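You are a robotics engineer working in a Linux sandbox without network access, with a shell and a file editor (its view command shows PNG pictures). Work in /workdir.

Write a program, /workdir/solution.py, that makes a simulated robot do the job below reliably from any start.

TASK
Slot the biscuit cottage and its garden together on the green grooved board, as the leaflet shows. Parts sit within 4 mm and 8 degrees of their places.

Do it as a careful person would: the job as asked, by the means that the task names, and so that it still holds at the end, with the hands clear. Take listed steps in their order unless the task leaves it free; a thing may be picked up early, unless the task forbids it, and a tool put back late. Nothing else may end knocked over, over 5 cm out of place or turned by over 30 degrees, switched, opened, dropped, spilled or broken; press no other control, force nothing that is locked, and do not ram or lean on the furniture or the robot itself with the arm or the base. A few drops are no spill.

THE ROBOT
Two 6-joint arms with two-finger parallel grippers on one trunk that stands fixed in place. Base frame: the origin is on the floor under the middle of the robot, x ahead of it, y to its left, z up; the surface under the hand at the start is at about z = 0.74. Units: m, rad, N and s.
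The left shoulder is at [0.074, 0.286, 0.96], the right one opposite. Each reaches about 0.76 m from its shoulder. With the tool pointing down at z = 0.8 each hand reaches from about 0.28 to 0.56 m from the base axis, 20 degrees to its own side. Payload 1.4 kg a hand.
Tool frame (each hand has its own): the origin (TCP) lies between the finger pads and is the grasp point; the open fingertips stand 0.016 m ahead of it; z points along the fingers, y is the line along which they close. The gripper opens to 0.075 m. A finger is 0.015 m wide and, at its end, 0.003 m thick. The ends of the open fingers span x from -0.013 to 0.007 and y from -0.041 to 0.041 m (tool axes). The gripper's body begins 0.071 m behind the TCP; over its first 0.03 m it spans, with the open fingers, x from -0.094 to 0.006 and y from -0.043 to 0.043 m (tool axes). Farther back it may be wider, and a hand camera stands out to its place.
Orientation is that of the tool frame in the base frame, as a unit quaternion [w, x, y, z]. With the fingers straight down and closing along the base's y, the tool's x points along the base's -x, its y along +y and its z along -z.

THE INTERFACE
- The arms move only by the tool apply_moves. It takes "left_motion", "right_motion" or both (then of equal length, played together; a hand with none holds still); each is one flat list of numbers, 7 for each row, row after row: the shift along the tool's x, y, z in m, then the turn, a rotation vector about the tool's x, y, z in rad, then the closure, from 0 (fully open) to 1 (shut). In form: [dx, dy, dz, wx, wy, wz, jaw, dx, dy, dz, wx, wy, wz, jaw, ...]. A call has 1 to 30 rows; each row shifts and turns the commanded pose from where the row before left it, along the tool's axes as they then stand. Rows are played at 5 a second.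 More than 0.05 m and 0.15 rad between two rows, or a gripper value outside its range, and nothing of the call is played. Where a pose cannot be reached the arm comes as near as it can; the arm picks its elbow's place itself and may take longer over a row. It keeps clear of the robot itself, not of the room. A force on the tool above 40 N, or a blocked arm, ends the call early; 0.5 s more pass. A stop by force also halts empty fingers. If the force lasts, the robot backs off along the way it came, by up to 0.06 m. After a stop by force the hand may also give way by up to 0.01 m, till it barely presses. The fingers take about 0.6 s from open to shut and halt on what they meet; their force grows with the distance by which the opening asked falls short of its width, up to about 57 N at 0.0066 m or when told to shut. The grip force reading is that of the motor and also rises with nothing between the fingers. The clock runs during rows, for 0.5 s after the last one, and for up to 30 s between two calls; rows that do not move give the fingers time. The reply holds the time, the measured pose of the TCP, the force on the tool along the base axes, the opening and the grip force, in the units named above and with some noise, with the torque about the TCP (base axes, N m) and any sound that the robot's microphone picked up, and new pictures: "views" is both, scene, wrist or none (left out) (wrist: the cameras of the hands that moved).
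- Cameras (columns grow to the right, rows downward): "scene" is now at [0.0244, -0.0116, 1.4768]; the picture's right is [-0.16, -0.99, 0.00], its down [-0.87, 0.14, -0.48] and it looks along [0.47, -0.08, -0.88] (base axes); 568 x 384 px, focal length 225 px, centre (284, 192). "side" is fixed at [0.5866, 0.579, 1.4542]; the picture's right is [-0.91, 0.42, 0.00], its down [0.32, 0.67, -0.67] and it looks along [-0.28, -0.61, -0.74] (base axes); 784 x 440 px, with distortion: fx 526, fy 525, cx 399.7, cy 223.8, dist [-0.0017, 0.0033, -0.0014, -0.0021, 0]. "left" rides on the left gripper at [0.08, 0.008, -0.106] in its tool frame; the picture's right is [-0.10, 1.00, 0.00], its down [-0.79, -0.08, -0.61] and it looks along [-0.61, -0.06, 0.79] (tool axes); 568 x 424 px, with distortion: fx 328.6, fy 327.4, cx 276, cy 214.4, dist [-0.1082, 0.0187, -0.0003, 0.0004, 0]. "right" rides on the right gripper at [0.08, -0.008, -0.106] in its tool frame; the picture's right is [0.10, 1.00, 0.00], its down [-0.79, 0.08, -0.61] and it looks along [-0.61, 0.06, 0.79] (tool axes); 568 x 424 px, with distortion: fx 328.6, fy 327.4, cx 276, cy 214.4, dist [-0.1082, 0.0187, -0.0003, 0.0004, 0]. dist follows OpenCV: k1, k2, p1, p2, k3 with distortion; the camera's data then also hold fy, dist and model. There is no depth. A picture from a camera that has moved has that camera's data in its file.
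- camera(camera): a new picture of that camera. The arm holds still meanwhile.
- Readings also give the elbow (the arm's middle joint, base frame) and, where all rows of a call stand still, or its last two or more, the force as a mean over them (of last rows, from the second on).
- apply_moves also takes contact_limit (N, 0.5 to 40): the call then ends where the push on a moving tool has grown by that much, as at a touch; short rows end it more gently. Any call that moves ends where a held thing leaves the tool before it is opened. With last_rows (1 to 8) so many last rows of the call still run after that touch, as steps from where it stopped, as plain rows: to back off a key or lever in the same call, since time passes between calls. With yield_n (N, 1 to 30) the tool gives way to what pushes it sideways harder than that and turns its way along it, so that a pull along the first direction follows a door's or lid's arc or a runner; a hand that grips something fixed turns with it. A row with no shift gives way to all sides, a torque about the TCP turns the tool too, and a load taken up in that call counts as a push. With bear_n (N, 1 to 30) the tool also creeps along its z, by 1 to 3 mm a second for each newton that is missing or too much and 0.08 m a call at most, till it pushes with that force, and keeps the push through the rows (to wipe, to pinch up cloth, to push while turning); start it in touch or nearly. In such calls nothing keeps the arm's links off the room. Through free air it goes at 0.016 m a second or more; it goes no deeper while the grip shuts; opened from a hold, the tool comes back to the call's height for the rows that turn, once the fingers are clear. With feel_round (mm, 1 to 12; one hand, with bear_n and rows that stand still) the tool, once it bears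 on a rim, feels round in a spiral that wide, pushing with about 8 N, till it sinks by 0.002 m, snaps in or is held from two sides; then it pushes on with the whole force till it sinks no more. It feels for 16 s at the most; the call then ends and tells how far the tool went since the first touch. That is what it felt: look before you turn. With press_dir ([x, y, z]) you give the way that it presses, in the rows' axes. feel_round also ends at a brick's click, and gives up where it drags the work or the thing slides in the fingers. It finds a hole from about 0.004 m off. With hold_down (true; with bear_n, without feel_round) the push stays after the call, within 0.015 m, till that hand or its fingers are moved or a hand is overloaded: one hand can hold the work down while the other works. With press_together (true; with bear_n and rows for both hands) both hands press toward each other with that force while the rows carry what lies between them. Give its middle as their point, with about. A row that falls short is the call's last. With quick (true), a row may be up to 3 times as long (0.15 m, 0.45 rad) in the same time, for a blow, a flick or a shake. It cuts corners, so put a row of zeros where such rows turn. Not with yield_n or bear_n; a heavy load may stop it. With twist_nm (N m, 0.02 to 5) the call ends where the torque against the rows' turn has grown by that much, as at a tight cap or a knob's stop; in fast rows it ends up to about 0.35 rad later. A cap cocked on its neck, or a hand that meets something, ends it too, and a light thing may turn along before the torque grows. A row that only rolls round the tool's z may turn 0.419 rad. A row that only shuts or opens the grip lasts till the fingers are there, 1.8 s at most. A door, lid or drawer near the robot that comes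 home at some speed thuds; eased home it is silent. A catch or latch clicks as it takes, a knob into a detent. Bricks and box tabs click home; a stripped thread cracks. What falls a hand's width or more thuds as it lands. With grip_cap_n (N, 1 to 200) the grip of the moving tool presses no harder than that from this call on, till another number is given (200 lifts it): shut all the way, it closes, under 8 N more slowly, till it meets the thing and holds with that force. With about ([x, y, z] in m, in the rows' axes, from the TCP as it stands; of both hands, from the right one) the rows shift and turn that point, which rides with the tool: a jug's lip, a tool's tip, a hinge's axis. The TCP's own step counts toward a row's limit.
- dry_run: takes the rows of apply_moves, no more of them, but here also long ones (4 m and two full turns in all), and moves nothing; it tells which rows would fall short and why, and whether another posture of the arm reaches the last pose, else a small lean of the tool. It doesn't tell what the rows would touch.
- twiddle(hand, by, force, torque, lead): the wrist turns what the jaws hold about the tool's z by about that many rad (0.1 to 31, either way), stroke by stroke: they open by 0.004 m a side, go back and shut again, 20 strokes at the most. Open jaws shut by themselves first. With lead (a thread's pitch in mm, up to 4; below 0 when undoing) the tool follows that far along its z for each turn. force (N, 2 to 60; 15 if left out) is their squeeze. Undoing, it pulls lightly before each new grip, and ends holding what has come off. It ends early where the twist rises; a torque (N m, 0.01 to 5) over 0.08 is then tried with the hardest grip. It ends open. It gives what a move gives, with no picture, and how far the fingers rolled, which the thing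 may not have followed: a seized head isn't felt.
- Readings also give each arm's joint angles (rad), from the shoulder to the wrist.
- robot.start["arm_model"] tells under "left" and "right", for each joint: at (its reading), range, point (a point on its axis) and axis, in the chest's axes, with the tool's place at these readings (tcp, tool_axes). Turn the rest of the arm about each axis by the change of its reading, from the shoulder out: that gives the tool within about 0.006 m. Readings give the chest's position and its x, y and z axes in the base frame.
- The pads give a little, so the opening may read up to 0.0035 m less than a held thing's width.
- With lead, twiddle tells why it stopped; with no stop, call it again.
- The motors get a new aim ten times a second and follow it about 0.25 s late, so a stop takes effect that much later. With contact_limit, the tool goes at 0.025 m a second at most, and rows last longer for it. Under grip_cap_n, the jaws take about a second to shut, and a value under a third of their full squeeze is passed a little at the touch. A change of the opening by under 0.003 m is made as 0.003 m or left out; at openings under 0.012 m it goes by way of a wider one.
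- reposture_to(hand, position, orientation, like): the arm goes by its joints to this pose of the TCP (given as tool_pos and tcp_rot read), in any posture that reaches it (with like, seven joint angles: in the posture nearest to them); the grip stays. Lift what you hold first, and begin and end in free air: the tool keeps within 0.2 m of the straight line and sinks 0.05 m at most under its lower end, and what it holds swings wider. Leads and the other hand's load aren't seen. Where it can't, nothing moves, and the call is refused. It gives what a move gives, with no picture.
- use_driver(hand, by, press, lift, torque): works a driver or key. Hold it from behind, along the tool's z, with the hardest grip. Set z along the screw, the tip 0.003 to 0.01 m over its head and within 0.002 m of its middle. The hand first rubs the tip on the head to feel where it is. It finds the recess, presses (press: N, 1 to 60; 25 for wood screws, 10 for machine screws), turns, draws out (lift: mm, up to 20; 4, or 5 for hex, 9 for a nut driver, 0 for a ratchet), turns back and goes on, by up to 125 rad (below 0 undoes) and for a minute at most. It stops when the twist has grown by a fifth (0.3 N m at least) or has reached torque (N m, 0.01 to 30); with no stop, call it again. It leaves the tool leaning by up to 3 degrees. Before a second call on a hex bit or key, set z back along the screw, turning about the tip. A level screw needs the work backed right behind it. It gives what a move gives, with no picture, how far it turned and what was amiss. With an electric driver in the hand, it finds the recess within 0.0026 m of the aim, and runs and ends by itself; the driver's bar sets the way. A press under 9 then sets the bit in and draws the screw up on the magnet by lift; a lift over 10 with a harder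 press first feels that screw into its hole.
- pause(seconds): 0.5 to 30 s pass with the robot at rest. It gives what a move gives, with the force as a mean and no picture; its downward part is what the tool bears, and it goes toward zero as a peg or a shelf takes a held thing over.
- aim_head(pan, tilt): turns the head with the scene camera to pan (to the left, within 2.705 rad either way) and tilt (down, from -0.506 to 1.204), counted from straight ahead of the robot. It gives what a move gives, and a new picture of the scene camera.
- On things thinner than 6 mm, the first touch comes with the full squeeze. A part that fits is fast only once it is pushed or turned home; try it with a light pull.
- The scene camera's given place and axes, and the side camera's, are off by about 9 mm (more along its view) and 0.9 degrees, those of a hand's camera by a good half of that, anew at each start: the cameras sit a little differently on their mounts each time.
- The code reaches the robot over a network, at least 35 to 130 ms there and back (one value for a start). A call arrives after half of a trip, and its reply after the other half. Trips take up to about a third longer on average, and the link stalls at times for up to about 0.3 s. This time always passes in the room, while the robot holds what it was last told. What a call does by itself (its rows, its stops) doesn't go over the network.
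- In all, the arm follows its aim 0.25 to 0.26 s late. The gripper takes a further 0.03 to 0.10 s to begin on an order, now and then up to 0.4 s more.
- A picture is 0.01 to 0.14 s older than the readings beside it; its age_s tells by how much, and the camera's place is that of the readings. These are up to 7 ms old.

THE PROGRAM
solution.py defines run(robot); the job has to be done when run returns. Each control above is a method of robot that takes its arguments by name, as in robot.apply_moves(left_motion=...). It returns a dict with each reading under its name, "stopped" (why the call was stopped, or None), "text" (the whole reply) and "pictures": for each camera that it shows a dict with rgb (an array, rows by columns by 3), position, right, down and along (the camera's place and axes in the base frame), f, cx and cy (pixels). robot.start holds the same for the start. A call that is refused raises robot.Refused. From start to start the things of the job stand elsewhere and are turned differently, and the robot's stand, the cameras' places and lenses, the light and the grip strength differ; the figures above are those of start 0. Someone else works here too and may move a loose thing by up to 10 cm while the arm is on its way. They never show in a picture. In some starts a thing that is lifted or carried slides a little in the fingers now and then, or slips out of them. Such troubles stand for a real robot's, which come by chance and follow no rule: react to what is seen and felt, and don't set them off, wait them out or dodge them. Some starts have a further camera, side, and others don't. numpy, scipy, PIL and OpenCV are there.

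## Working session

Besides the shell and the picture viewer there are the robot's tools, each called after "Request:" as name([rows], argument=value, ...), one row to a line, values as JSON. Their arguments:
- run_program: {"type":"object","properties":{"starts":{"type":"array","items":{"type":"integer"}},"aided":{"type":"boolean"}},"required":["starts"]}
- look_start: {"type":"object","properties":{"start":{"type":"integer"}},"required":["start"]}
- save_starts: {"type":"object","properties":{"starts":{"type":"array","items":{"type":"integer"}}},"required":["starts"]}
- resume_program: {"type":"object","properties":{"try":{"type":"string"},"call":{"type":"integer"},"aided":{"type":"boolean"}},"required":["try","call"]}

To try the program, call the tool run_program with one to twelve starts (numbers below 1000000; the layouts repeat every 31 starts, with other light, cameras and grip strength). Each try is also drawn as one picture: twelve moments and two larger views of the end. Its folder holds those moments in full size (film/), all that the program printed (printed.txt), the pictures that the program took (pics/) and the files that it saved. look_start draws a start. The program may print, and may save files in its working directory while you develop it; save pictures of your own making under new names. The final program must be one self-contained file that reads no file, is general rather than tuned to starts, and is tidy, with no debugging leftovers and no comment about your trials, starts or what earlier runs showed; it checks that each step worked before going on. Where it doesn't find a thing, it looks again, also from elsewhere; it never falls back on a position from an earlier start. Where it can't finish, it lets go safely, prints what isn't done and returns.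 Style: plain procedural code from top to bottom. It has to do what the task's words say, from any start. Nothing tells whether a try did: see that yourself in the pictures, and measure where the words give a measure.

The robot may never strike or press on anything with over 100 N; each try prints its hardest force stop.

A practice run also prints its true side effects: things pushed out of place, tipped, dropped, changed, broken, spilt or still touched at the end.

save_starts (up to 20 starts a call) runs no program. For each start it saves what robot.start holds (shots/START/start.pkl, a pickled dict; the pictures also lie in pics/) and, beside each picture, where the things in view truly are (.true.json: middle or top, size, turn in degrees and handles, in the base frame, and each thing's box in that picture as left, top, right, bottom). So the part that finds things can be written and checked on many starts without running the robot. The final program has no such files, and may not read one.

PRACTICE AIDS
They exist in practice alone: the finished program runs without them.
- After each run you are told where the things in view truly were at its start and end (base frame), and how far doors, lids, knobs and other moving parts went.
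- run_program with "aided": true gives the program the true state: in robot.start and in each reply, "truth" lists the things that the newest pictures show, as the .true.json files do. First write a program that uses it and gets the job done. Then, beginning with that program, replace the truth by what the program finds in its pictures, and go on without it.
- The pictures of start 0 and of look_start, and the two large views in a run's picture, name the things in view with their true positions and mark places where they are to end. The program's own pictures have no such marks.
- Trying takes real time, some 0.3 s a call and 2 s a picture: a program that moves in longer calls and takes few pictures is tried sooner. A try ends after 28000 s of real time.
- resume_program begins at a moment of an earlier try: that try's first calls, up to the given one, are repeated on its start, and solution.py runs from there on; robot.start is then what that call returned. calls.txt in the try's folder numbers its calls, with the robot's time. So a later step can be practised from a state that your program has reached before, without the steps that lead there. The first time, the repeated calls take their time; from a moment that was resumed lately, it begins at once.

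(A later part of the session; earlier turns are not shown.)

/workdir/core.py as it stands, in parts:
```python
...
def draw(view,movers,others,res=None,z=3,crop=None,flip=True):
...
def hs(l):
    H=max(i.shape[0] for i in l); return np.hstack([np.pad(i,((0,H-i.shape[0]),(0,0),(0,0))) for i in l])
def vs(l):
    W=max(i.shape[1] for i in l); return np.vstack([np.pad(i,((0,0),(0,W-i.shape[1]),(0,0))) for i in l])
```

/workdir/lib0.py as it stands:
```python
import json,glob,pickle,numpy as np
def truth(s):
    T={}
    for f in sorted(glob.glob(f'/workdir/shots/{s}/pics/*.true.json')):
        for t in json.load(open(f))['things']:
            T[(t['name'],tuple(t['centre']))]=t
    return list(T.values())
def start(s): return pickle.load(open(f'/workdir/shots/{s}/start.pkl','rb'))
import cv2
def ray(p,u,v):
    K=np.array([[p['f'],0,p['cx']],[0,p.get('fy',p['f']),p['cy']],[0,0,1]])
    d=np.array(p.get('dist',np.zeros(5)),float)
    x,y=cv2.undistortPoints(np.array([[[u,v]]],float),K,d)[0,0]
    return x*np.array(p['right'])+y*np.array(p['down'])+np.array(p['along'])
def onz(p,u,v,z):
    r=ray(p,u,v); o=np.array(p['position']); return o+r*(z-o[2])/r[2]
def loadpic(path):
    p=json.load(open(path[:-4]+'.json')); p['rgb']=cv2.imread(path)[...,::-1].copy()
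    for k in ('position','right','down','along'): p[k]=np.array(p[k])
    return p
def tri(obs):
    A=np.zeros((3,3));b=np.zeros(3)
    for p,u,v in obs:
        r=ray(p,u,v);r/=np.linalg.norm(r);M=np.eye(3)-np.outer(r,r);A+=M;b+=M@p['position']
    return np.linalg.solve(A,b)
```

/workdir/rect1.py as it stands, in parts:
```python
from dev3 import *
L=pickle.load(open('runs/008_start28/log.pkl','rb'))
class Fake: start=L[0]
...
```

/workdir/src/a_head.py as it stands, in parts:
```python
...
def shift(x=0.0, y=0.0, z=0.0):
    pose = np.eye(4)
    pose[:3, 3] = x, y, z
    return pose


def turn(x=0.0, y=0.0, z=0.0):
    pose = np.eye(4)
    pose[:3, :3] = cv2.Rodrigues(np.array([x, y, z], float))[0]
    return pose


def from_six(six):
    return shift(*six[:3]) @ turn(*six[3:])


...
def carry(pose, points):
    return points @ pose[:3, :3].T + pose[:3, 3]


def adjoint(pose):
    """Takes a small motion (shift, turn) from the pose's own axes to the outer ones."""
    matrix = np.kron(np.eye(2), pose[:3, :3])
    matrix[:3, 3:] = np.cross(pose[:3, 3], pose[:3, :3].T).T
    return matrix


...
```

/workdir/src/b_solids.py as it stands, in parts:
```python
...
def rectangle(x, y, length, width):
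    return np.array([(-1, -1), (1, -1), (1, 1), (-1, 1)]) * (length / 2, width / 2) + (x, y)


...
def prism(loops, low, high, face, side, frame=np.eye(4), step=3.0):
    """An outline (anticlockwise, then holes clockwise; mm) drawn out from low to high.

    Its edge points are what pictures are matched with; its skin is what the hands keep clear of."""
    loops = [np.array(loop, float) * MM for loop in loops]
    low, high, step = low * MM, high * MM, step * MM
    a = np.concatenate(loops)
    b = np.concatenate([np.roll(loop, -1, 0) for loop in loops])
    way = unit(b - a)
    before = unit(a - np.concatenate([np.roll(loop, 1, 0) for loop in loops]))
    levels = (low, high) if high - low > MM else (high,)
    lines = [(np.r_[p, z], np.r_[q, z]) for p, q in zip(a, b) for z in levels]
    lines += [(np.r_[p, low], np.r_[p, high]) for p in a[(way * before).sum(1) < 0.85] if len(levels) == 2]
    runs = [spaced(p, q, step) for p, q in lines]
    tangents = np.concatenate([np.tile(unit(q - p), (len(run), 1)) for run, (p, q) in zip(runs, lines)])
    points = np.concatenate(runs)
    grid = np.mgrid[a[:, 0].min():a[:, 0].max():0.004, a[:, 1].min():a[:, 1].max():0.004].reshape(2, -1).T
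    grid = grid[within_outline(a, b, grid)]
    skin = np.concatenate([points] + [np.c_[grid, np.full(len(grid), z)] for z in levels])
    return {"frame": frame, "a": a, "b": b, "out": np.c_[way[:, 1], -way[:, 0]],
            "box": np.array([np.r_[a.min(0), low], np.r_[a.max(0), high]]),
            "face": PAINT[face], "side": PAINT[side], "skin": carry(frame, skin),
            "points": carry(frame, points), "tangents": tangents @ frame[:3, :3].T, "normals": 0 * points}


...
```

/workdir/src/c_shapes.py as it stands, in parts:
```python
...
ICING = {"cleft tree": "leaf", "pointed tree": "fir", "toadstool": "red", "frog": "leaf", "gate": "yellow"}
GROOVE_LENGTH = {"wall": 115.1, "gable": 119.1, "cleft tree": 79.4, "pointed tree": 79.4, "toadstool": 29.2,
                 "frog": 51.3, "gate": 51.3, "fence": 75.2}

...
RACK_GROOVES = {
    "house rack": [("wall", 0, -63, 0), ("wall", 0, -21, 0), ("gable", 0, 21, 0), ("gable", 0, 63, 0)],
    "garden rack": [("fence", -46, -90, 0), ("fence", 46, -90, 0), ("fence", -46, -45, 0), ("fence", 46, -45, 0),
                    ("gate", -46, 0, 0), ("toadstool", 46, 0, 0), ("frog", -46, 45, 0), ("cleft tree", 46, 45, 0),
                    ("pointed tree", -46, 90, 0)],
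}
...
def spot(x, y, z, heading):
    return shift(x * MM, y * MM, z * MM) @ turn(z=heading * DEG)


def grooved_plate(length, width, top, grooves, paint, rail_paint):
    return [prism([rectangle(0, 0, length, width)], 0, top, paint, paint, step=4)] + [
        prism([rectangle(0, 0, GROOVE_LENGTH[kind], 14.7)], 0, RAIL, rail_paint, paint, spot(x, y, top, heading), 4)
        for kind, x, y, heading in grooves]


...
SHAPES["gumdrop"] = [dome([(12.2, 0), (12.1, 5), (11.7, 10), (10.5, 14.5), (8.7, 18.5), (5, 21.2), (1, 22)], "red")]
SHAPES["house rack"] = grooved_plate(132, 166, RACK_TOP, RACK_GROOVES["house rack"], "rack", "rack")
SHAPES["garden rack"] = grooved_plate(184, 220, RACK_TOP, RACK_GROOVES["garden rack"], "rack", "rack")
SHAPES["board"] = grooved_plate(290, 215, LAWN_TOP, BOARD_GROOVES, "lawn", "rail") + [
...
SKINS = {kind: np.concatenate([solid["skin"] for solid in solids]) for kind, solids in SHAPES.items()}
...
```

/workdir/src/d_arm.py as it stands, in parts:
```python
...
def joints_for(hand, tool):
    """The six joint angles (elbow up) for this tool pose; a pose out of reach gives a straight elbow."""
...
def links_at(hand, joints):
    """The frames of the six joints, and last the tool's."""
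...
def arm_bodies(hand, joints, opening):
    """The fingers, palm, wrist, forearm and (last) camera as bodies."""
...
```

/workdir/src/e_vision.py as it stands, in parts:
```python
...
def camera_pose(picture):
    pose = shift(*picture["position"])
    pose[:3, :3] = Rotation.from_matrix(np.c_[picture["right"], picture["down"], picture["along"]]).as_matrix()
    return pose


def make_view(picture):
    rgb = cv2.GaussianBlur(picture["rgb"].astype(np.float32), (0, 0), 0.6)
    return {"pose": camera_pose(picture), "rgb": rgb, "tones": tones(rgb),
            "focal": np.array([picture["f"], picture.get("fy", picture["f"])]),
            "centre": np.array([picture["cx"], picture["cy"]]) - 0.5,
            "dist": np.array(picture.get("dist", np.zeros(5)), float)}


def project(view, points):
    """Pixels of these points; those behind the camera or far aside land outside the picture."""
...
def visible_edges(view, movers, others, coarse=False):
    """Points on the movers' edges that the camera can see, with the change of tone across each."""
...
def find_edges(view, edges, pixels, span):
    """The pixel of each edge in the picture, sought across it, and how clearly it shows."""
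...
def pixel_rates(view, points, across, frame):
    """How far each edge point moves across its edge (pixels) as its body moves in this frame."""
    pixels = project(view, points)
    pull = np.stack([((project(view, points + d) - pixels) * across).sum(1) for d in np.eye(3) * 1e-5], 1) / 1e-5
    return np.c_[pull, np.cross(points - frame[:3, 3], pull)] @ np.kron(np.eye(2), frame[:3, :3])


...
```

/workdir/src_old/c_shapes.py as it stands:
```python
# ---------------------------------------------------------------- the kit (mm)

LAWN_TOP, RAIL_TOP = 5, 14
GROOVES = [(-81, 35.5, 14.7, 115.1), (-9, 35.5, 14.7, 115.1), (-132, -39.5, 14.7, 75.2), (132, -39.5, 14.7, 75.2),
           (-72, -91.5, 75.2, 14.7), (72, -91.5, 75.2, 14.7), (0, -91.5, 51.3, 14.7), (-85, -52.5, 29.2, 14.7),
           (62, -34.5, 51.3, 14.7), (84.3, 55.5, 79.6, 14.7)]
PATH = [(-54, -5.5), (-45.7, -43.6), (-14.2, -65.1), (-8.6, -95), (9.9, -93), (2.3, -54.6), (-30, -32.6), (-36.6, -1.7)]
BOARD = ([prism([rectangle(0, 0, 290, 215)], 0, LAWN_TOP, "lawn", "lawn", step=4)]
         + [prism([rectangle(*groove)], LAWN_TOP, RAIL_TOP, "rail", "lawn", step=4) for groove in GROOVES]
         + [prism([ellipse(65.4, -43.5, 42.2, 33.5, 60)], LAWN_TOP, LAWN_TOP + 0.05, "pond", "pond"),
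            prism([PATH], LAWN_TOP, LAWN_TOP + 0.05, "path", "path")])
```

```bash
cd /workdir && cat > src/f_world.py <<'E'
# ---------------------------------------------------------------- what is where (a Kalman filter)
# Each thing has a pose in its parent's frame and six unknowns: the error of that pose. Each arm has
# twelve more: the lasting errors of its joint readings, and the play of its joints.

def spread(x, y, z, roll, pitch, yaw):
    """A covariance from uncertainties in mm and degrees."""
    return np.diag(np.square([x * MM, y * MM, z * MM, roll * DEG, pitch * DEG, yaw * DEG]))


def on_table(shift_mm, turn_deg):
    return spread(shift_mm, shift_mm, 0.01, 0.01, 0.01, turn_deg)


JOINT_ERROR, JOINT_PLAY = 0.04, 0.0025
MOUNT_ERROR = spread(3, 4, 6, 0.35, 0.35, 0.35)
HEAD_ERROR = spread(8, 8, 10, 0.7, 0.7, 0.7)
FIT_ERROR = spread(0.15, 0.15, 0.15, 0.07, 0.07, 0.07)
GROOVE_PLAY = spread(0.8, 0.4, 0.15, 0.5, 0.15, 0.4)
GOOD_SHARE = 0.5


def reset_unknowns(world, name, cov):
    if name not in world["slots"]:
        world["slots"][name] = slice(len(world["cov"]), len(world["cov"]) + 6)
        world["cov"] = np.pad(world["cov"], (0, 6))
    slot = world["slots"][name]
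    world["cov"][slot, :] = world["cov"][:, slot] = 0
    world["cov"][slot, slot] = cov


def put(world, name, kind, parent, local, cov):
    world["things"][name] = {"kind": kind, "parent": parent, "local": local}
    reset_unknowns(world, name, cov)


def loosen(world, name, cov):
    slot = world["slots"][name]
    world["cov"][slot, slot] += cov


def read_pose(reading, hand):
    w, x, y, z = reading[hand + "_tcp_rot"]
    pose = shift(*reading[hand + "_tool_pos"])
    pose[:3, :3] = Rotation.from_quat([x, y, z, w]).as_matrix()
    return pose


def joint_bias(world, hand):
    return world["bias"][hand + " error"] + world["bias"][hand + " play"]


def true_joints(world, hand):
    return world["joints"][hand] + joint_bias(world, hand)


def take_reading(world, reading):
    """Notes where the arms are; a joint that has moved has taken up its play anew."""
    world["reading"] = reading
    for hand in HANDS:
        joints = joints_for(hand, read_pose(reading, hand))
        kept = np.exp(-np.abs(joints - world["joints"].get(hand, joints)) / 0.02)
        world["joints"][hand] = joints
        slot = world["slots"][hand + " play"]
        world["bias"][hand + " play"] *= kept
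        world["cov"][slot, :] *= kept[:, None]
        world["cov"][:, slot] *= kept
        world["cov"][slot, slot] += np.diag((1 - kept ** 2) * JOINT_PLAY ** 2)


def new_world(robot):
    world = {"robot": robot, "things": {}, "slots": {}, "cov": np.zeros((0, 0)), "bias": {}, "joints": {},
             "aim": {}, "jaw": {}, "room": []}
    for hand in HANDS:
        for name, sigma in ((hand + " error", JOINT_ERROR), (hand + " play", JOINT_PLAY)):
            world["bias"][name] = np.zeros(6)
            reset_unknowns(world, name, np.eye(6) * sigma ** 2)
        world["aim"][hand], world["jaw"][hand] = read_pose(robot.start, hand), 0.0
        picture = robot.start["pictures"].get(hand) or robot.camera(camera=hand)["pictures"][hand]
        put(world, hand + " camera", None, hand, inv(world["aim"][hand]) @ camera_pose(picture), MOUNT_ERROR)
    take_reading(world, robot.start)
    return world


def pose_of(world, name):
    if name is None:
        return np.eye(4)
    if name in HANDS:
        return links_at(name, true_joints(world, name))[-1]
    thing = world["things"][name]
    return pose_of(world, thing["parent"]) @ thing["local"]


def rates_of(world, name, frame):
    """How a thing moves, in this frame, with each of the filter's unknowns."""
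    rates = np.zeros((6, len(world["cov"])))
    while name in world["things"]:
        rates[:, world["slots"][name]] = adjoint(inv(frame) @ pose_of(world, name))
        name = world["things"][name]["parent"]
    if name in HANDS:
        links = links_at(name, true_joints(world, name))
        screws = np.transpose([adjoint(inv(frame) @ link)[:, 3 + axis] for link, axis in zip(links, JOINT_AXES)])
        rates[:, world["slots"][name + " error"]] = rates[:, world["slots"][name + " play"]] = screws
    return rates


def children(world, parent):
    return [name for name, thing in world["things"].items() if thing["parent"] == parent and thing["kind"]]


def bodies_of(world, names):
    return [{"pose": pose_of(world, name), "solids": SHAPES[world["things"][name]["kind"]]} for name in names]


def all_but(world, names):
    return [name for name, thing in world["things"].items() if thing["kind"] and name not in names]


def arm_now(world, hand):
    return arm_bodies(hand, true_joints(world, hand), world["reading"][hand + "_grip_width"] + MM)


def occluders(world, camera, names):
    """Everything but these things that may stand in the camera's way."""
    bodies = bodies_of(world, all_but(world, names))
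    for hand in HANDS:
        bodies += arm_now(world, hand)[:3 if camera == hand + " camera" else None]
    return bodies


def track(world, view, name, slacks=()):
    """Matches a thing (with what stands on it) to the picture and, if it fits, learns from that.

    Each slack is a way in which the thing may have been displaced; one is taken only if it fits
    clearly better. Returns the share of edges that match, or None where the thing is out of sight."""
    view["pose"], frame = pose_of(world, view["camera"]), pose_of(world, name)
    group = [name] + children(world, name)
    movers, others = bodies_of(world, group), occluders(world, view["camera"], group)
    rates = rates_of(world, name, frame) - rates_of(world, view["camera"], frame)
    known = rates @ world["cov"] @ rates.T + FIT_ERROR
    best = None
    for slack in (np.zeros((6, 6)), *slacks):
        result = fit(view, movers, others, frame, known + slack)
        if result and (best is None or result["share"] > best["share"] + 0.05):
            best = dict(result, slack=slack)
        if best and best["share"] > 0.9:
            break
    if best is None or best["count"] < 12:
        return None
    if best["share"] >= GOOD_SHARE:
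        loosen(world, name, best["slack"])
        prior = known + best["slack"]
        gain = world["cov"] @ rates.T @ np.linalg.inv(prior)
        world["cov"] -= gain @ (prior - best["cov"]) @ gain.T
        change = gain @ best["six"]
        for key, slot in world["slots"].items():
            if key in world["bias"]:
                world["bias"][key] += change[slot]
            elif key in world["things"]:
                world["things"][key]["local"] = world["things"][key]["local"] @ from_six(change[slot])
    return best["share"]


def put_rack(world, rack, pose, cov):
    put(world, rack, rack, None, pose, cov)
    for number, (kind, x, y, heading) in enumerate(RACK_GROOVES[rack]):
        put(world, f"{kind} {number + 1}", kind, rack, spot(x, y, RACK_TOP, heading), GROOVE_PLAY)


E
cat > devw.py <<'E'
from core import *
from lib0 import start,truth
import pickle
def kind_of(t): return t['name'].replace(' biscuit','').replace('grooved ','')
def rack_pose(T,rack):
    ks={k for k,*_ in RACK_GROOVES[rack]};P=[t for t in T if kind_of(t) in ks]
    yaw=np.median([t['yaw'] for t in P]);R=turn(z=yaw*DEG)
    u=[t for t in P if sum(k==kind_of(t) for k,*_ in RACK_GROOVES[rack])==sum(kind_of(q)==kind_of(t) for q in P)]
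    c=np.mean([t['centre'] for t in u],0);m=np.mean([(x,y,0) for k,x,y,_ in RACK_GROOVES[rack] if k in map(kind_of,u)],0)*MM
    return shift(*(c-carry(R,m))[:2],TABLE_Z)@R
class Fake:
    def __init__(s,st): s.start=st
def true_world(st,T=None,robot=None,s=(.5,.4)):
    T=T or st['truth'];w=new_world(robot or Fake(st));n=0
    for t in T:
        p=shift(*t['centre'][:2],TABLE_Z)@turn(z=t['yaw']*DEG)
        if kind_of(t)=='board': put(w,'board','board',None,p,on_table(*s))
        if kind_of(t)=='roof': n+=1;put(w,f'roof {n}','roof',None,p,on_table(*s))
    for r in RACK_GROOVES: put_rack(w,r,rack_pose(T,r),on_table(*s))
    return w
def view_of(w,r,c):
    v=make_view(r['pictures'][c]);v['camera']=c+' camera'
    if c not in HANDS and v['camera'] not in w['things']: put(w,v['camera'],None,None,v['pose'],HEAD_ERROR)
    v['pose']=pose_of(w,v['camera']);return v
def show(w,v,names=None,z=2,**k):
    v['pose']=pose_of(w,v['camera']);names=names or all_but(w,[])
    return draw(v,bodies_of(w,names),occluders(w,v['camera'],names),z=z,flip=v['camera'].split()[0] in HANDS,**k)
E
cat > t.py <<'E'
from devw import *
import time
L=pickle.load(open('runs/008_start28/log.pkl','rb'))
w=true_world(L[0]);put(w,'gumdrop 1','gumdrop',None,shift(.2595,-.36,.74),on_table(3,1));ims=[]
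for i,r in enumerate(L):
    take_reading(w,r)
    if i>0 and r.get('pictures') and r.get('tag','pre').startswith('pre'):
        c=list(r['pictures'])[0];v=view_of(w,r,c);t0=time.time()
        print(i,c,[(n[:5],s and round(s,2)) for n in('board','house rack','garden rack','roof 1','gumdrop 1') for s in [track(w,v,n,[on_table(3,1)])]],round(time.time()-t0,1))
        if i in(25,138,182,13): ims.append(show(w,v,z=1.5 and 2)[:, :])
for k in w['bias']: print(k,(w['bias'][k]/DEG).round(2))
cv2.imwrite('v/a.png',cv2.resize(vs([hs(ims[:2]),hs(ims[2:])]),None,fx=.85,fy=.85,interpolation=cv2.INTER_AREA))
E
python t.py
```

```text
3 left [('board', np.float64(0.86)), ('house', np.float64(0.53)), ('garde', np.float64(0.58)), ('roof ', np.float64(0.97)), ('gumdr', np.float64(1.0))] 1.2
4 left [('board', np.float64(0.9)), ('house', np.float64(0.51)), ('garde', np.float64(0.63)), ('roof ', None), ('gumdr', np.float64(1.0))] 0.4
5 left [('board', np.float64(0.85)), ('house', np.float64(0.84)), ('garde', None), ('roof ', None), ('gumdr', None)] 0.4
6 left [('board', np.float64(0.88)), ('house', np.float64(0.52)), ('garde', np.float64(0.51)), ('roof ', np.float64(0.99)), ('gumdr', np.float64(1.0))] 0.6
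7 left [('board', np.float64(0.92)), ('house', np.float64(0.45)), ('garde', np.float64(0.65)), ('roof ', np.float64(0.97)), ('gumdr', None)] 0.4
8 left [('board', np.float64(0.81)), ('house', np.float64(0.52)), ('garde', np.float64(0.84)), ('roof ', np.float64(0.99)), ('gumdr', None)] 0.5
9 left [('board', np.float64(0.87)), ('house', np.float64(0.68)), ('garde', np.float64(0.76)), ('roof ', np.float64(0.97)), ('gumdr', None)] 0.6
11 right [('board', np.float64(0.84)), ('house', np.float64(0.59)), ('garde', np.float64(0.7)), ('roof ', np.float64(0.95)), ('gumdr', np.float64(1.0))] 1.2
12 right [('board', np.float64(0.81)), ('house', np.float64(0.68)), ('garde', None), ('roof ', None), ('gumdr', np.float64(1.0))] 0.5
13 right [('board', np.float64(0.79)), ('house', np.float64(0.75)), ('garde', np.float64(0.75)), ('roof ', np.float64(0.9)), ('gumdr', np.float64(1.0))] 0.7
14 right [('board', np.float64(0.79)), ('house', np.float64(0.53)), ('garde', None), ('roof ', None), ('gumdr', None)] 0.4
15 right [('board', np.float64(0.89)), ('house', np.float64(0.54)), ('garde', np.float64(0.62)), ('roof ', None), ('gumdr', np.float64(1.0))] 0.6
16 right [('board', np.float64(0.88)), ('house', np.float64(0.75)), ('garde', None), ('roof ', None), ('gumdr', None)] 0.4
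17 right [('board', np.float64(0.83)), ('house', np.float64(0.73)), ('garde', np.float64(0.81)), ('roof ', None), ('gumdr', np.float64(1.0))] 0.5
25 left [('board', np.float64(0.55)), ('house', np.float64(0.66)), ('garde', None), ('roof ', np.float64(0.97)), ('gumdr', None)] 0.5
47 left [('board', np.float64(0.84)), ('house', np.float64(0.61)), ('garde', None), ('roof ', np.float64(0.94)), ('gumdr', None)] 0.6
72 right [('board', np.float64(0.87)), ('house', None), ('garde', np.float64(0.54)), ('roof ', None), ('gumdr', None)] 0.5
94 right [('board', np.float64(0.87)), ('house', None), ('garde', np.float64(0.58)), ('roof ', None), ('gumdr', np.float64(0.89))] 0.6
116 right [('board', np.float64(0.86)), ('house', None), ('garde', np.float64(0.48)), ('roof ', None), ('gumdr', None)] 0.5
138 right [('board', None), ('house', None), ('garde', np.float64(0.5)), ('roof ', None), ('gumdr', np.float64(0.92))] 0.6
160 right [('board', np.float64(0.69)), ('house', None), ('garde', np.float64(0.52)), ('roof ', None), ('gumdr', None)] 0.6
182 right [('board', np.float64(0.72)), ('house', None), ('garde', np.float64(0.6)), ('roof ', None), ('gumdr', np.float64(0.63))] 0.5
left error [ 1.47  0.98 -0.84  1.83 -2.09  1.08]
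left play [-0. -0. -0. -0. -0. -0.]
right error [ 0.17  0.16  0.07 -0.4  -0.4   0.27]
right play [ 0.   -0.   -0.    0.   -0.01 -0.  ]
```

View /workdir/v/a.png

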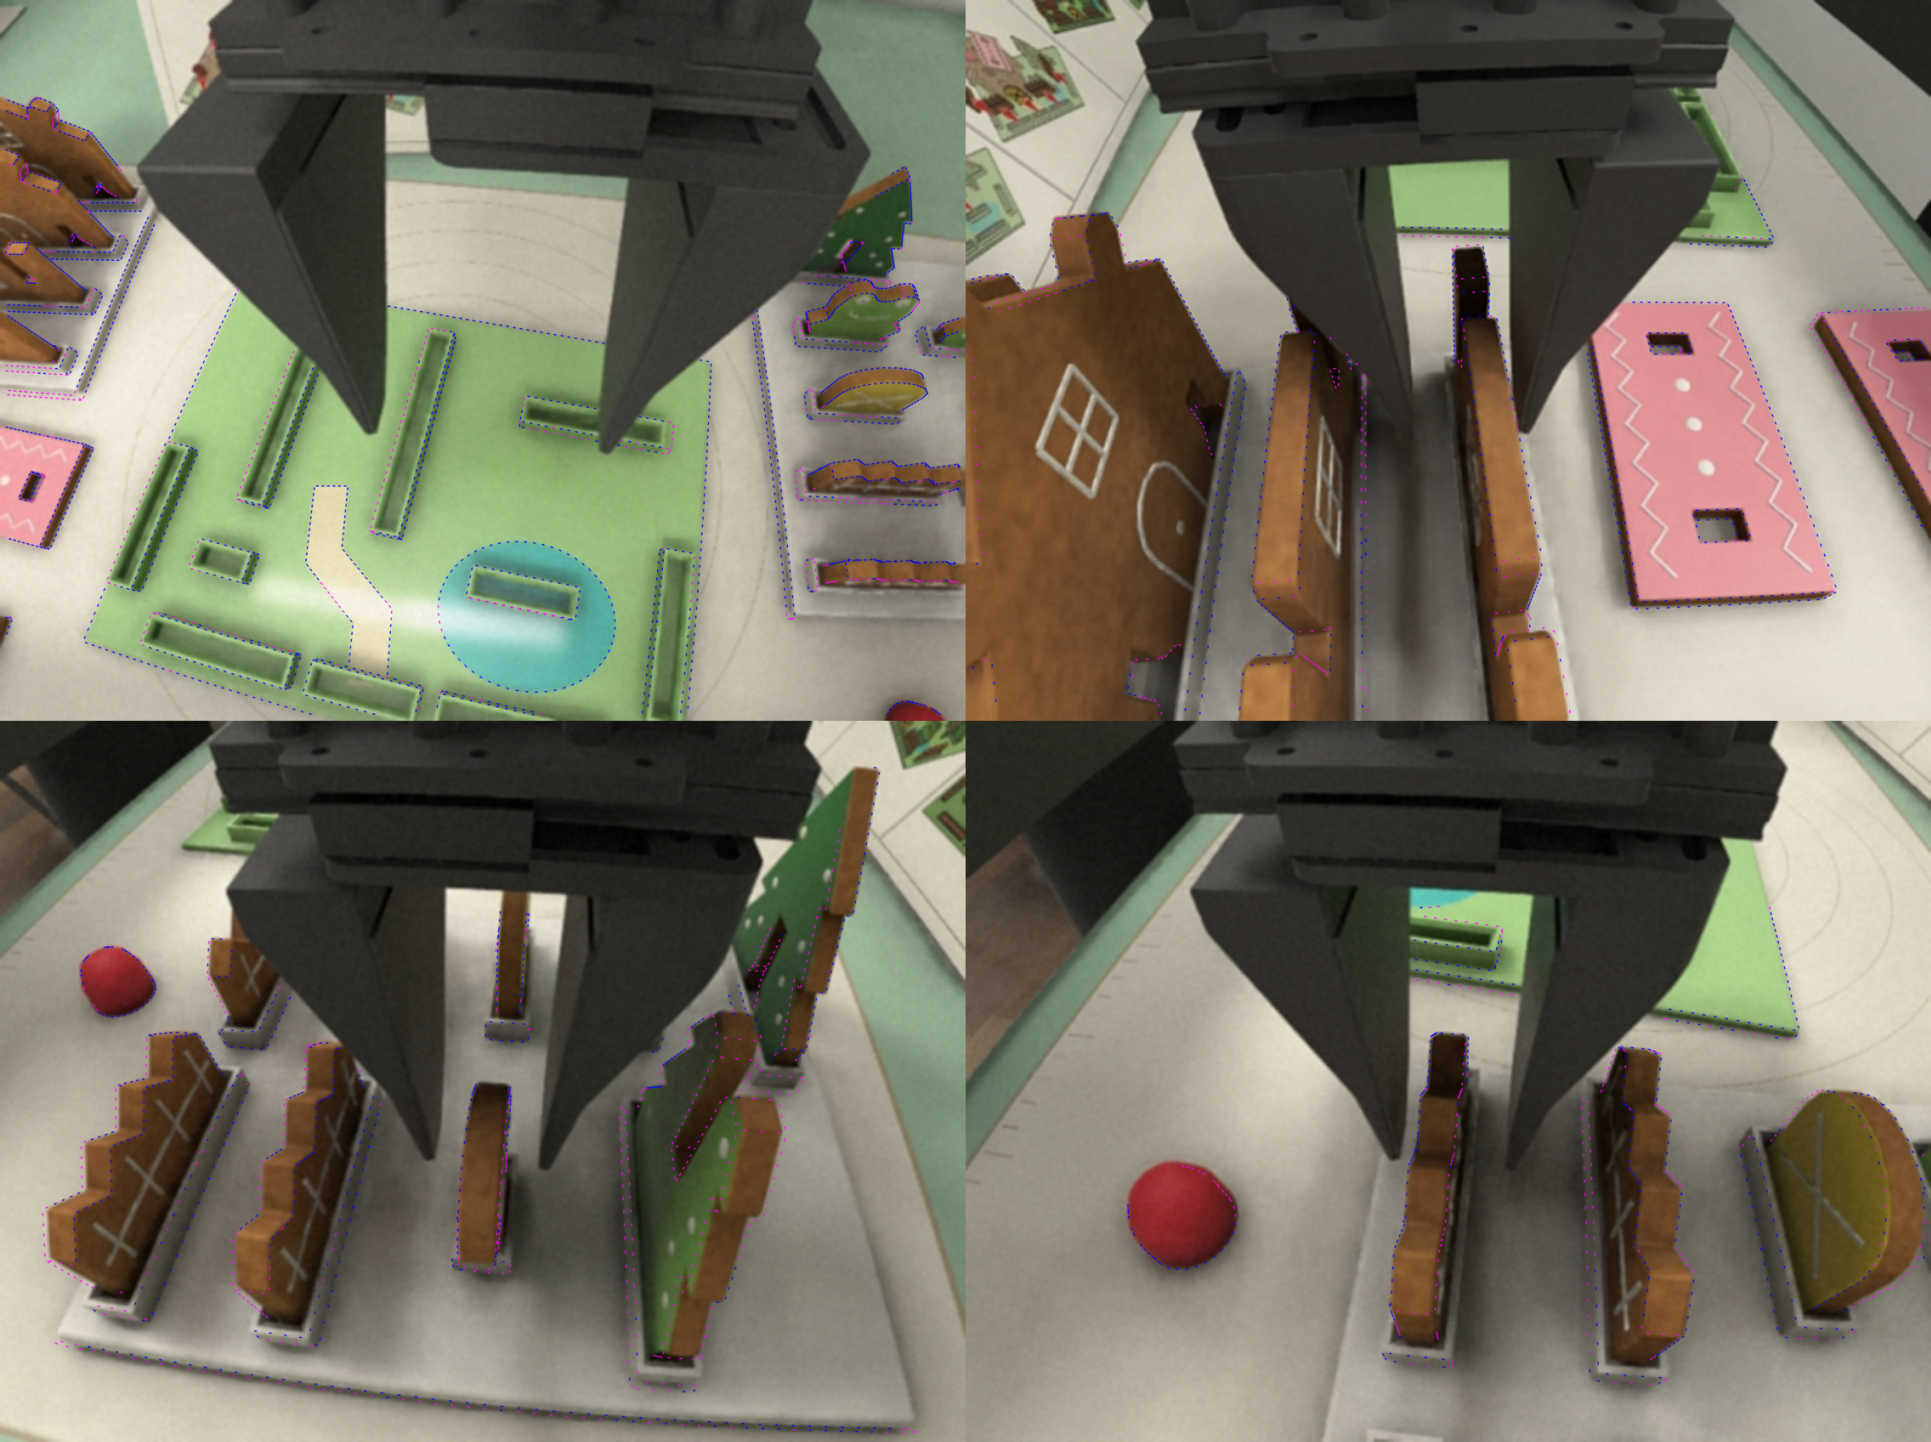

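```bash
cd /workdir && cat > rackba.py <<'E'
from devw import *
import sys
def rack_solids(rack,p):
    G=[(k,x*p['sx']/46,y*p['sy']) for k,x,y,_ in RACK_GROOVES[rack]]
    S=[prism([rectangle(p['ox'],p['oy'],p['L'],p['W'])],p['z0'],p['top'],'rack','rack',step=4.03)]
    S+=[prism([rectangle(x,y,GROOVE_LENGTH[k]+p.get('l'+k[:2],0),p['rw'])],p['top'],p['rt'],'rack','rack',step=4.03) for k,x,y in G]
    S+=[dict(s,frame=spot(x,y,8,0)@s['frame'],points=carry(spot(x,y,8,0),s['points'])) for k,x,y in G for s in SHAPES[k]]
    return S
views=[]
for s in range(31):
    st=start(s);w=true_world(st,truth(s))
    for h in HANDS:
        v=view_of(w,st,h);track(w,v,'board');views.append((w,v,{r:(occluders(w,v['camera'],[r]+children(w,r)),pose_of(w,r)) for r in RACK_GROOVES},pose_of(w,v['camera'])))
L=pickle.load(open('runs/008_start28/log.pkl','rb'));w=true_world(L[0])
for i,r in enumerate(L[:73]):
    take_reading(w,r)
    if i in (*range(3,10),*range(11,18),25,72):
        v=view_of(w,r,list(r['pictures'])[0]);track(w,v,'board');views.append((w,v,{r:(occluders(w,v['camera'],[r]+children(w,r)),pose_of(w,r)) for r in RACK_GROOVES},pose_of(w,v['camera'])))
for rack,p in (('house rack',dict(L=132,W=166,lwa=0,lga=0)),('garden rack',dict(L=184,W=220,lfe=0,lga=0,lto=0,lfr=0,lcl=0,lpo=0))):
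    p.update(ox=0,oy=0,sx=46,sy=1,z0=0,top=8,rw=14.7,rt=17);keys=list(p);V=[]
    S=rack_solids(rack,p)
    for w,v,o,C in views:
        v['pose']=C;oc,P=o[rack];r=fit(v,[dict(pose=P,solids=S)],oc,P,spread(8,8,8,1.5,1.5,1.5))
        if r and r['share']>.5 and r['count']>250: V.append([v,oc,P@from_six(r['six'])])
    print(rack,len(V))
    for it in range(6):
        S=rack_solids(rack,p);P0=np.concatenate([s['points'] for s in S]);D=[];tree=cKDTree(P0)
        for k in keys:
            e=1e-3 if k!='sy' else 1e-5
            D.append((np.concatenate([s['points'] for s in rack_solids(rack,{**p,k:p[k]+e})])-P0)/e)
        D=np.array(D);A=np.eye(len(keys))*.3;b=np.zeros(len(keys));sh=[]
        for x in V:
            v,oc,P=x;r=fit(v,[dict(pose=P,solids=S)],oc,P,spread(.5,.5,.5,.3,.3,.3));P=x[2]=P@from_six(r['six']);sh.append(r['share'])
            e=visible_edges(v,[dict(pose=P,solids=S)],oc);px=project(v,e['points']);f,c=find_edges(v,e,px,4.9 if it<3 else 2.5);m=((f-px)*e['across']).sum(1)
            idx=tree.query(carry(inv(P),e['points']))[1];J=pixel_rates(v,e['points'],e['across'],P);Jp=np.einsum('knj,nj->nk',D[:,idx],J[:,:3])
            W=e['weight']*c/(1+(m/(3 if it<3 else 1))**2)**2;N=np.linalg.inv(J.T@(J*W[:,None])+np.eye(6)*1e3);X=Jp.T@(J*W[:,None])
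            A+=Jp.T@(Jp*W[:,None])-X@N@X.T;b+=Jp.T@(W*m)-X@N@J.T@(W*m)
        dp=np.linalg.solve(A,b)*1.3
        for k,d in zip(keys,dp): p[k]+=d
    print(np.mean(sh).round(3),{k:round(float(v),2 if k!='sy' else 4) for k,v in p.items()})
E
time python rackba.py
```

```text
house rack 12
0.725 {'L': 132.86, 'W': 160.27, 'lwa': 2.44, 'lga': 2.4, 'ox': 1.67, 'oy': -0.4, 'sx': 46.0, 'sy': 1.0052, 'z0': 0.49, 'top': 7.09, 'rw': 14.43, 'rt': 15.62}
garden rack 55
0.638 {'L': 181.23, 'W': 216.27, 'lfe': 2.61, 'lga': 2.31, 'lto': 2.3, 'lfr': 2.14, 'lcl': -1.36, 'lpo': -1.68, 'ox': -2.48, 'oy': -1.01, 'sx': 46.31, 'sy': 1.008, 'z0': 1.48, 'top': 7.88, 'rw': 14.59, 'rt': 17.4}
real	1m26.886s
user	1m33.259s
sys	0m1.970s
```

```bash
cd /workdir && python - <<'E'
c=open('src/c_shapes.py').read()
c=c.replace('''GROOVE_LENGTH = {"wall": 115.1, "gable": 119.1, "cleft tree": 79.4, "pointed tree": 79.4, "toadstool": 29.2,
                 "frog": 51.3, "gate": 51.3, "fence": 75.2}''','''GROOVE_LENGTH = {"wall": 115.1, "gable": 121, "cleft tree": 79.4, "pointed tree": 78, "toadstool": 29.2,
                 "frog": 51.3, "gate": 51.3, "fence": 75.2}''').replace("grooved_plate(132, 166","grooved_plate(132, 160").replace("grooved_plate(184, 220","grooved_plate(182, 216")
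open('src/c_shapes.py','w').write(c)
c=open('src/f_world.py').read()
c=c.replace('''    group = [name] + children(world, name)
''','''    group = children(world, name) + [name] * (name not in RACK_GROOVES)
''').replace('''    clearly better. Returns''','''    clearly better. A white rack on the white mat is known by its parts alone. Returns''')
open('src/f_world.py','w').write(c)
E
cat > t.py <<'E'
from devw import *
import time
L=pickle.load(open('runs/008_start28/log.pkl','rb'))
w=true_world(L[0]);put(w,'gumdrop 1','gumdrop',None,shift(.2595,-.36,.74),on_table(3,1));ims=[]
N={'wall':'wall 1','gable':'gable 3','point':'pointed tree 9','cleft':'cleft tree 8','frog':'frog 7','toad':'toadstool 6','gate':'gate 5','fence':'fence 1'}
def err(w,r,n):
    P=pose_of(w,n)@shift(z=SKINS[w['things'][n]['kind']][:,2].max()/2);t=min(r['truth'],key=lambda t:np.linalg.norm(t['centre']-P[:3,3]))
    s=w['slots'][n]
    return ((P[:3,3]-t['centre'])*1e3).round(1),round((np.arctan2(P[1,0],P[0,0])/DEG-t['yaw']+90)%180-90,1),round(np.arccos(P[2,2])/DEG,1),t.get('tilt'),(np.sqrt(np.diag(w['cov'][s,s]))*([1e3]*3+[1/DEG]*3)).round(1)
for i,r in enumerate(L):
    take_reading(w,r);tag=r.get('tag','')
    if i>0 and r.get('pictures'):
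        c=list(r['pictures'])[0];v=view_of(w,r,c);t0=time.time()
        n=N.get(tag.split(' ')[-1])
        if tag.startswith('back'):
            put(w,n,*home,GROOVE_PLAY*2);continue
        o=[(b[:5],s and round(float(s),2)) for b in('board','house rack','garden rack') for s in [track(w,v,b,[on_table(3,1)])]]
        if n:
            s=track(w,v,n,[spread(4,.3,4,.3,5,.3)] if tag[:4] in('held','show') else []);print(i,tag,o,s and round(s,2),*err(w,r,n))
        if tag.startswith('grip'):
            th=w['things'][n];home=(th['kind'],th['parent'],th['local']);loc=inv(pose_of(w,c))@pose_of(w,n);print('   in hand',(loc[:3,3]*1e3).round(1),(loc[1,:3]/DEG).round(1))
            put(w,n,th['kind'],c,loc,spread(.7,.5,.7,.7,1,.5))
        if i in(30,138,121,187): ims.append(show(w,v,z=2,crop=(84,100,484,424)))
cv2.imwrite('v/a.png',vs([hs(ims[:2]),hs(ims[2:])]))
E
python t.py
```

```text
25 pre wall [('board', 0.63), ('house', 0.65), ('garde', None)] 0.65 [-0.8  0.7 -0.1] -0.4 0.2 0 [0.3 0.2 0.1 0.2 0.1 0.1]
26 grip wall [('board', 0.71), ('house', 0.61), ('garde', None)] 0.55 [-0.   0.  -0.1] 0.0 0.2 1 [0.2 0.2 0.1 0.2 0.1 0.1]
   in hand [18.6  1.5 48.7] [-0.5 57.3  0.2]
30 held wall [('board', 0.86), ('house', 0.75), ('garde', None)] 0.54 [-0.3  0.3 -0.4] -0.1 1.4 0 [0.5 0.4 0.6 0.2 0.4 0.3]
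31 show wall [('board', None), ('house', 0.74), ('garde', None)] 0.81 [-0.3  0.4 -0.4] -0.1 1.3 0 [0.4 0.4 0.6 0.2 0.2 0.3]
47 pre gable [('board', 0.84), ('house', 0.66), ('garde', None)] 0.72 [-0.7  0.3  0. ] -0.0 0.1 0 [0.4 0.2 0.1 0.1 0.1 0.1]
48 grip gable [('board', 0.75), ('house', 0.61), ('garde', None)] 0.28 [0.3 0.3 0. ] -0.0 0.1 1 [0.4 0.2 0.1 0.1 0.1 0.1]
   in hand [21.7  2.4 83.6] [-0.4 57.3  0.5]
52 held gable [('board', 0.79), ('house', 0.65), ('garde', None)] 0.56 [-0.8 -0.   1.3] -1.3 1.5 0 [0.9 0.3 0.8 0.1 0.5 0.3]
53 show gable [('board', None), ('house', 0.65), ('garde', None)] 0.89 [-0.5  0.   0.6] -1.3 1.4 0 [0.4 0.3 0.7 0.1 0.2 0.3]
72 pre point [('board', 0.87), ('house', None), ('garde', 0.64)] 0.52 [-0.3 -0.2 -0. ] 0.0 0.2 0 [0.4 0.3 0.1 0.2 0.1 0.3]
73 grip point [('board', 0.86), ('house', None), ('garde', 0.6)] 0.39 [-1.2 -0.3 -0. ] 0.0 0.2 1 [0.4 0.3 0.1 0.2 0.1 0.3]
   in hand [ 7.7  1.3 50.3] [ -0.8 -57.3  -0.2]
77 held point [('board', 0.85), ('house', 0.77), ('garde', None)] 0.52 [ 0.5  0.9 -0.2] 0.9 1.8 2 [0.4 0.4 0.6 0.2 0.4 0.4]
78 show point [('board', 0.69), ('house', None), ('garde', 0.58)] 0.9 [-0.   0.6  0.2] 0.8 1.7 2 [0.3 0.4 0.5 0.2 0.2 0.4]
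94 pre cleft [('board', 0.81), ('house', None), ('garde', 0.62)] 0.44 [ 1.1  0.3 -0. ] 0.2 0.0 0 [0.8 0.4 0.2 0.5 0.2 0.4]
95 grip cleft [('board', 0.87), ('house', None), ('garde', 0.54)] 0.33 [ 0.1  0.3 -0. ] 0.2 0.0 0 [0.8 0.4 0.2 0.5 0.2 0.4]
   in hand [14.1  0.1 44.5] [ -0.5 -57.3  -0.2]
99 held cleft [('board', 0.86), ('house', 0.75), ('garde', 0.87)] 0.51 [-0.2  0.7 -0.9] -0.0 0.3 0 [0.3 0.3 0.6 0.2 0.4 0.3]
100 show cleft [('board', 0.81), ('house', None), ('garde', 0.72)] 0.91 [-0.6  0.4 -0.6] -0.0 0.3 0 [0.3 0.3 0.4 0.2 0.2 0.3]
116 pre frog [('board', 0.86), ('house', None), ('garde', 0.45)] 0.62 [ 0.2 -0.2 -0. ] 0.1 0.5 0 [0.6 0.3 0.1 0.3 0.1 0.2]
117 grip frog [('board', 0.89), ('house', None), ('garde', 0.42)] 0.23 [ 1.2 -0.2 -0. ] 0.1 0.5 0 [0.6 0.3 0.1 0.3 0.1 0.2]
   in hand [11.8 -1.  36.4] [ -0.5 -57.3  -0.9]
121 held frog [('board', 0.84), ('house', 0.73), ('garde', 0.94)] 0.52 [ 3.5  0.8 -6.7] 0.0 4.1 4 [0.5 0.3 1.1 0.3 0.8 0.4]
122 show frog [('board', 0.78), ('house', None), ('garde', 0.75)] 0.87 [-0.2  0.5  0.3] 0.1 3.6 4 [0.6 0.4 0.6 0.4 0.4 0.5]
138 pre toad [('board', None), ('house', None), ('garde', 0.49)] 0.79 [ 0.8 -1.5 -0.1] 0.4 0.3 0 [0.7 0.4 0.1 0.3 0.1 0.3]
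139 grip toad [('board', None), ('house', None), ('garde', 0.48)] 0.28 [ 2.8 -1.5 -0.1] 0.4 0.3 0 [0.7 0.4 0.1 0.3 0.1 0.3]
   in hand [10.2 -1.7 33.8] [ -1.  -57.3  -0.5]
143 held toad [('board', 0.85), ('house', 0.75), ('garde', 0.95)] 0.83 [ 1.7 -0.2 -4.9] 1.2 1.1 0 [2.3 0.3 2.2 0.4 4.1 0.4]
144 show toad [('board', 0.66), ('house', None), ('garde', 0.7)] 0.97 [ 0.2 -0.6 -0.6] 1.2 1.5 0 [0.4 0.3 0.5 0.3 0.6 0.4]
160 pre gate [('board', 0.73), ('house', None), ('garde', 0.5)] 0.48 [ 1.3 -2.2 -0.1] 1.3 0.0 0 [0.8 0.4 0.2 0.5 0.2 0.4]
161 grip gate [('board', 0.78), ('house', None), ('garde', 0.48)] 0.37 [ 1.3 -2.2 -0.1] 0.3 0.0 0 [0.8 0.4 0.2 0.5 0.2 0.4]
   in hand [11.9 -1.1 31.4] [ -0.9 -57.3  -0.1]
165 held gate [('board', 0.86), ('house', 0.75), ('garde', 0.94)] 0.49 [-2.1 -0.4 -1.4] 0.2 0.2 0 [0.7 0.5 0.7 0.7 1.  0.5]
166 show gate [('board', 0.69), ('house', None), ('garde', 0.66)] 0.96 [-0.8 -0.7 -0.8] 0.3 0.7 0 [0.4 0.5 0.4 0.7 0.5 0.5]
182 pre fence [('board', 0.71), ('house', None), ('garde', 0.65)] 0.62 [ 0.8 -0.9  0. ] 1.0 0.0 0 [0.3 0.3 0.1 0.4 0.1 0.2]
183 grip fence [('board', 0.62), ('house', None), ('garde', 0.6)] 0.36 [-0.3 -0.9  0. ] -0.0 0.0 0 [0.3 0.3 0.1 0.4 0.1 0.2]
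   in hand [14.3 -0.1 23.4] [ -0.3 -57.3   0.5]
187 held fence [('board', 0.86), ('house', 0.75), ('garde', 0.96)] 0.42 [-1.4  0.9 -0.7] -0.4 0.6 0 [0.7 0.5 0.7 0.7 1.  0.5]
188 show fence [('board', 0.57), ('house', None), ('garde', 0.69)] 0.94 [-1.2  0.2 -0.3] -0.4 0.5 0 [0.4 0.5 0.4 0.7 0.3 0.5]
```

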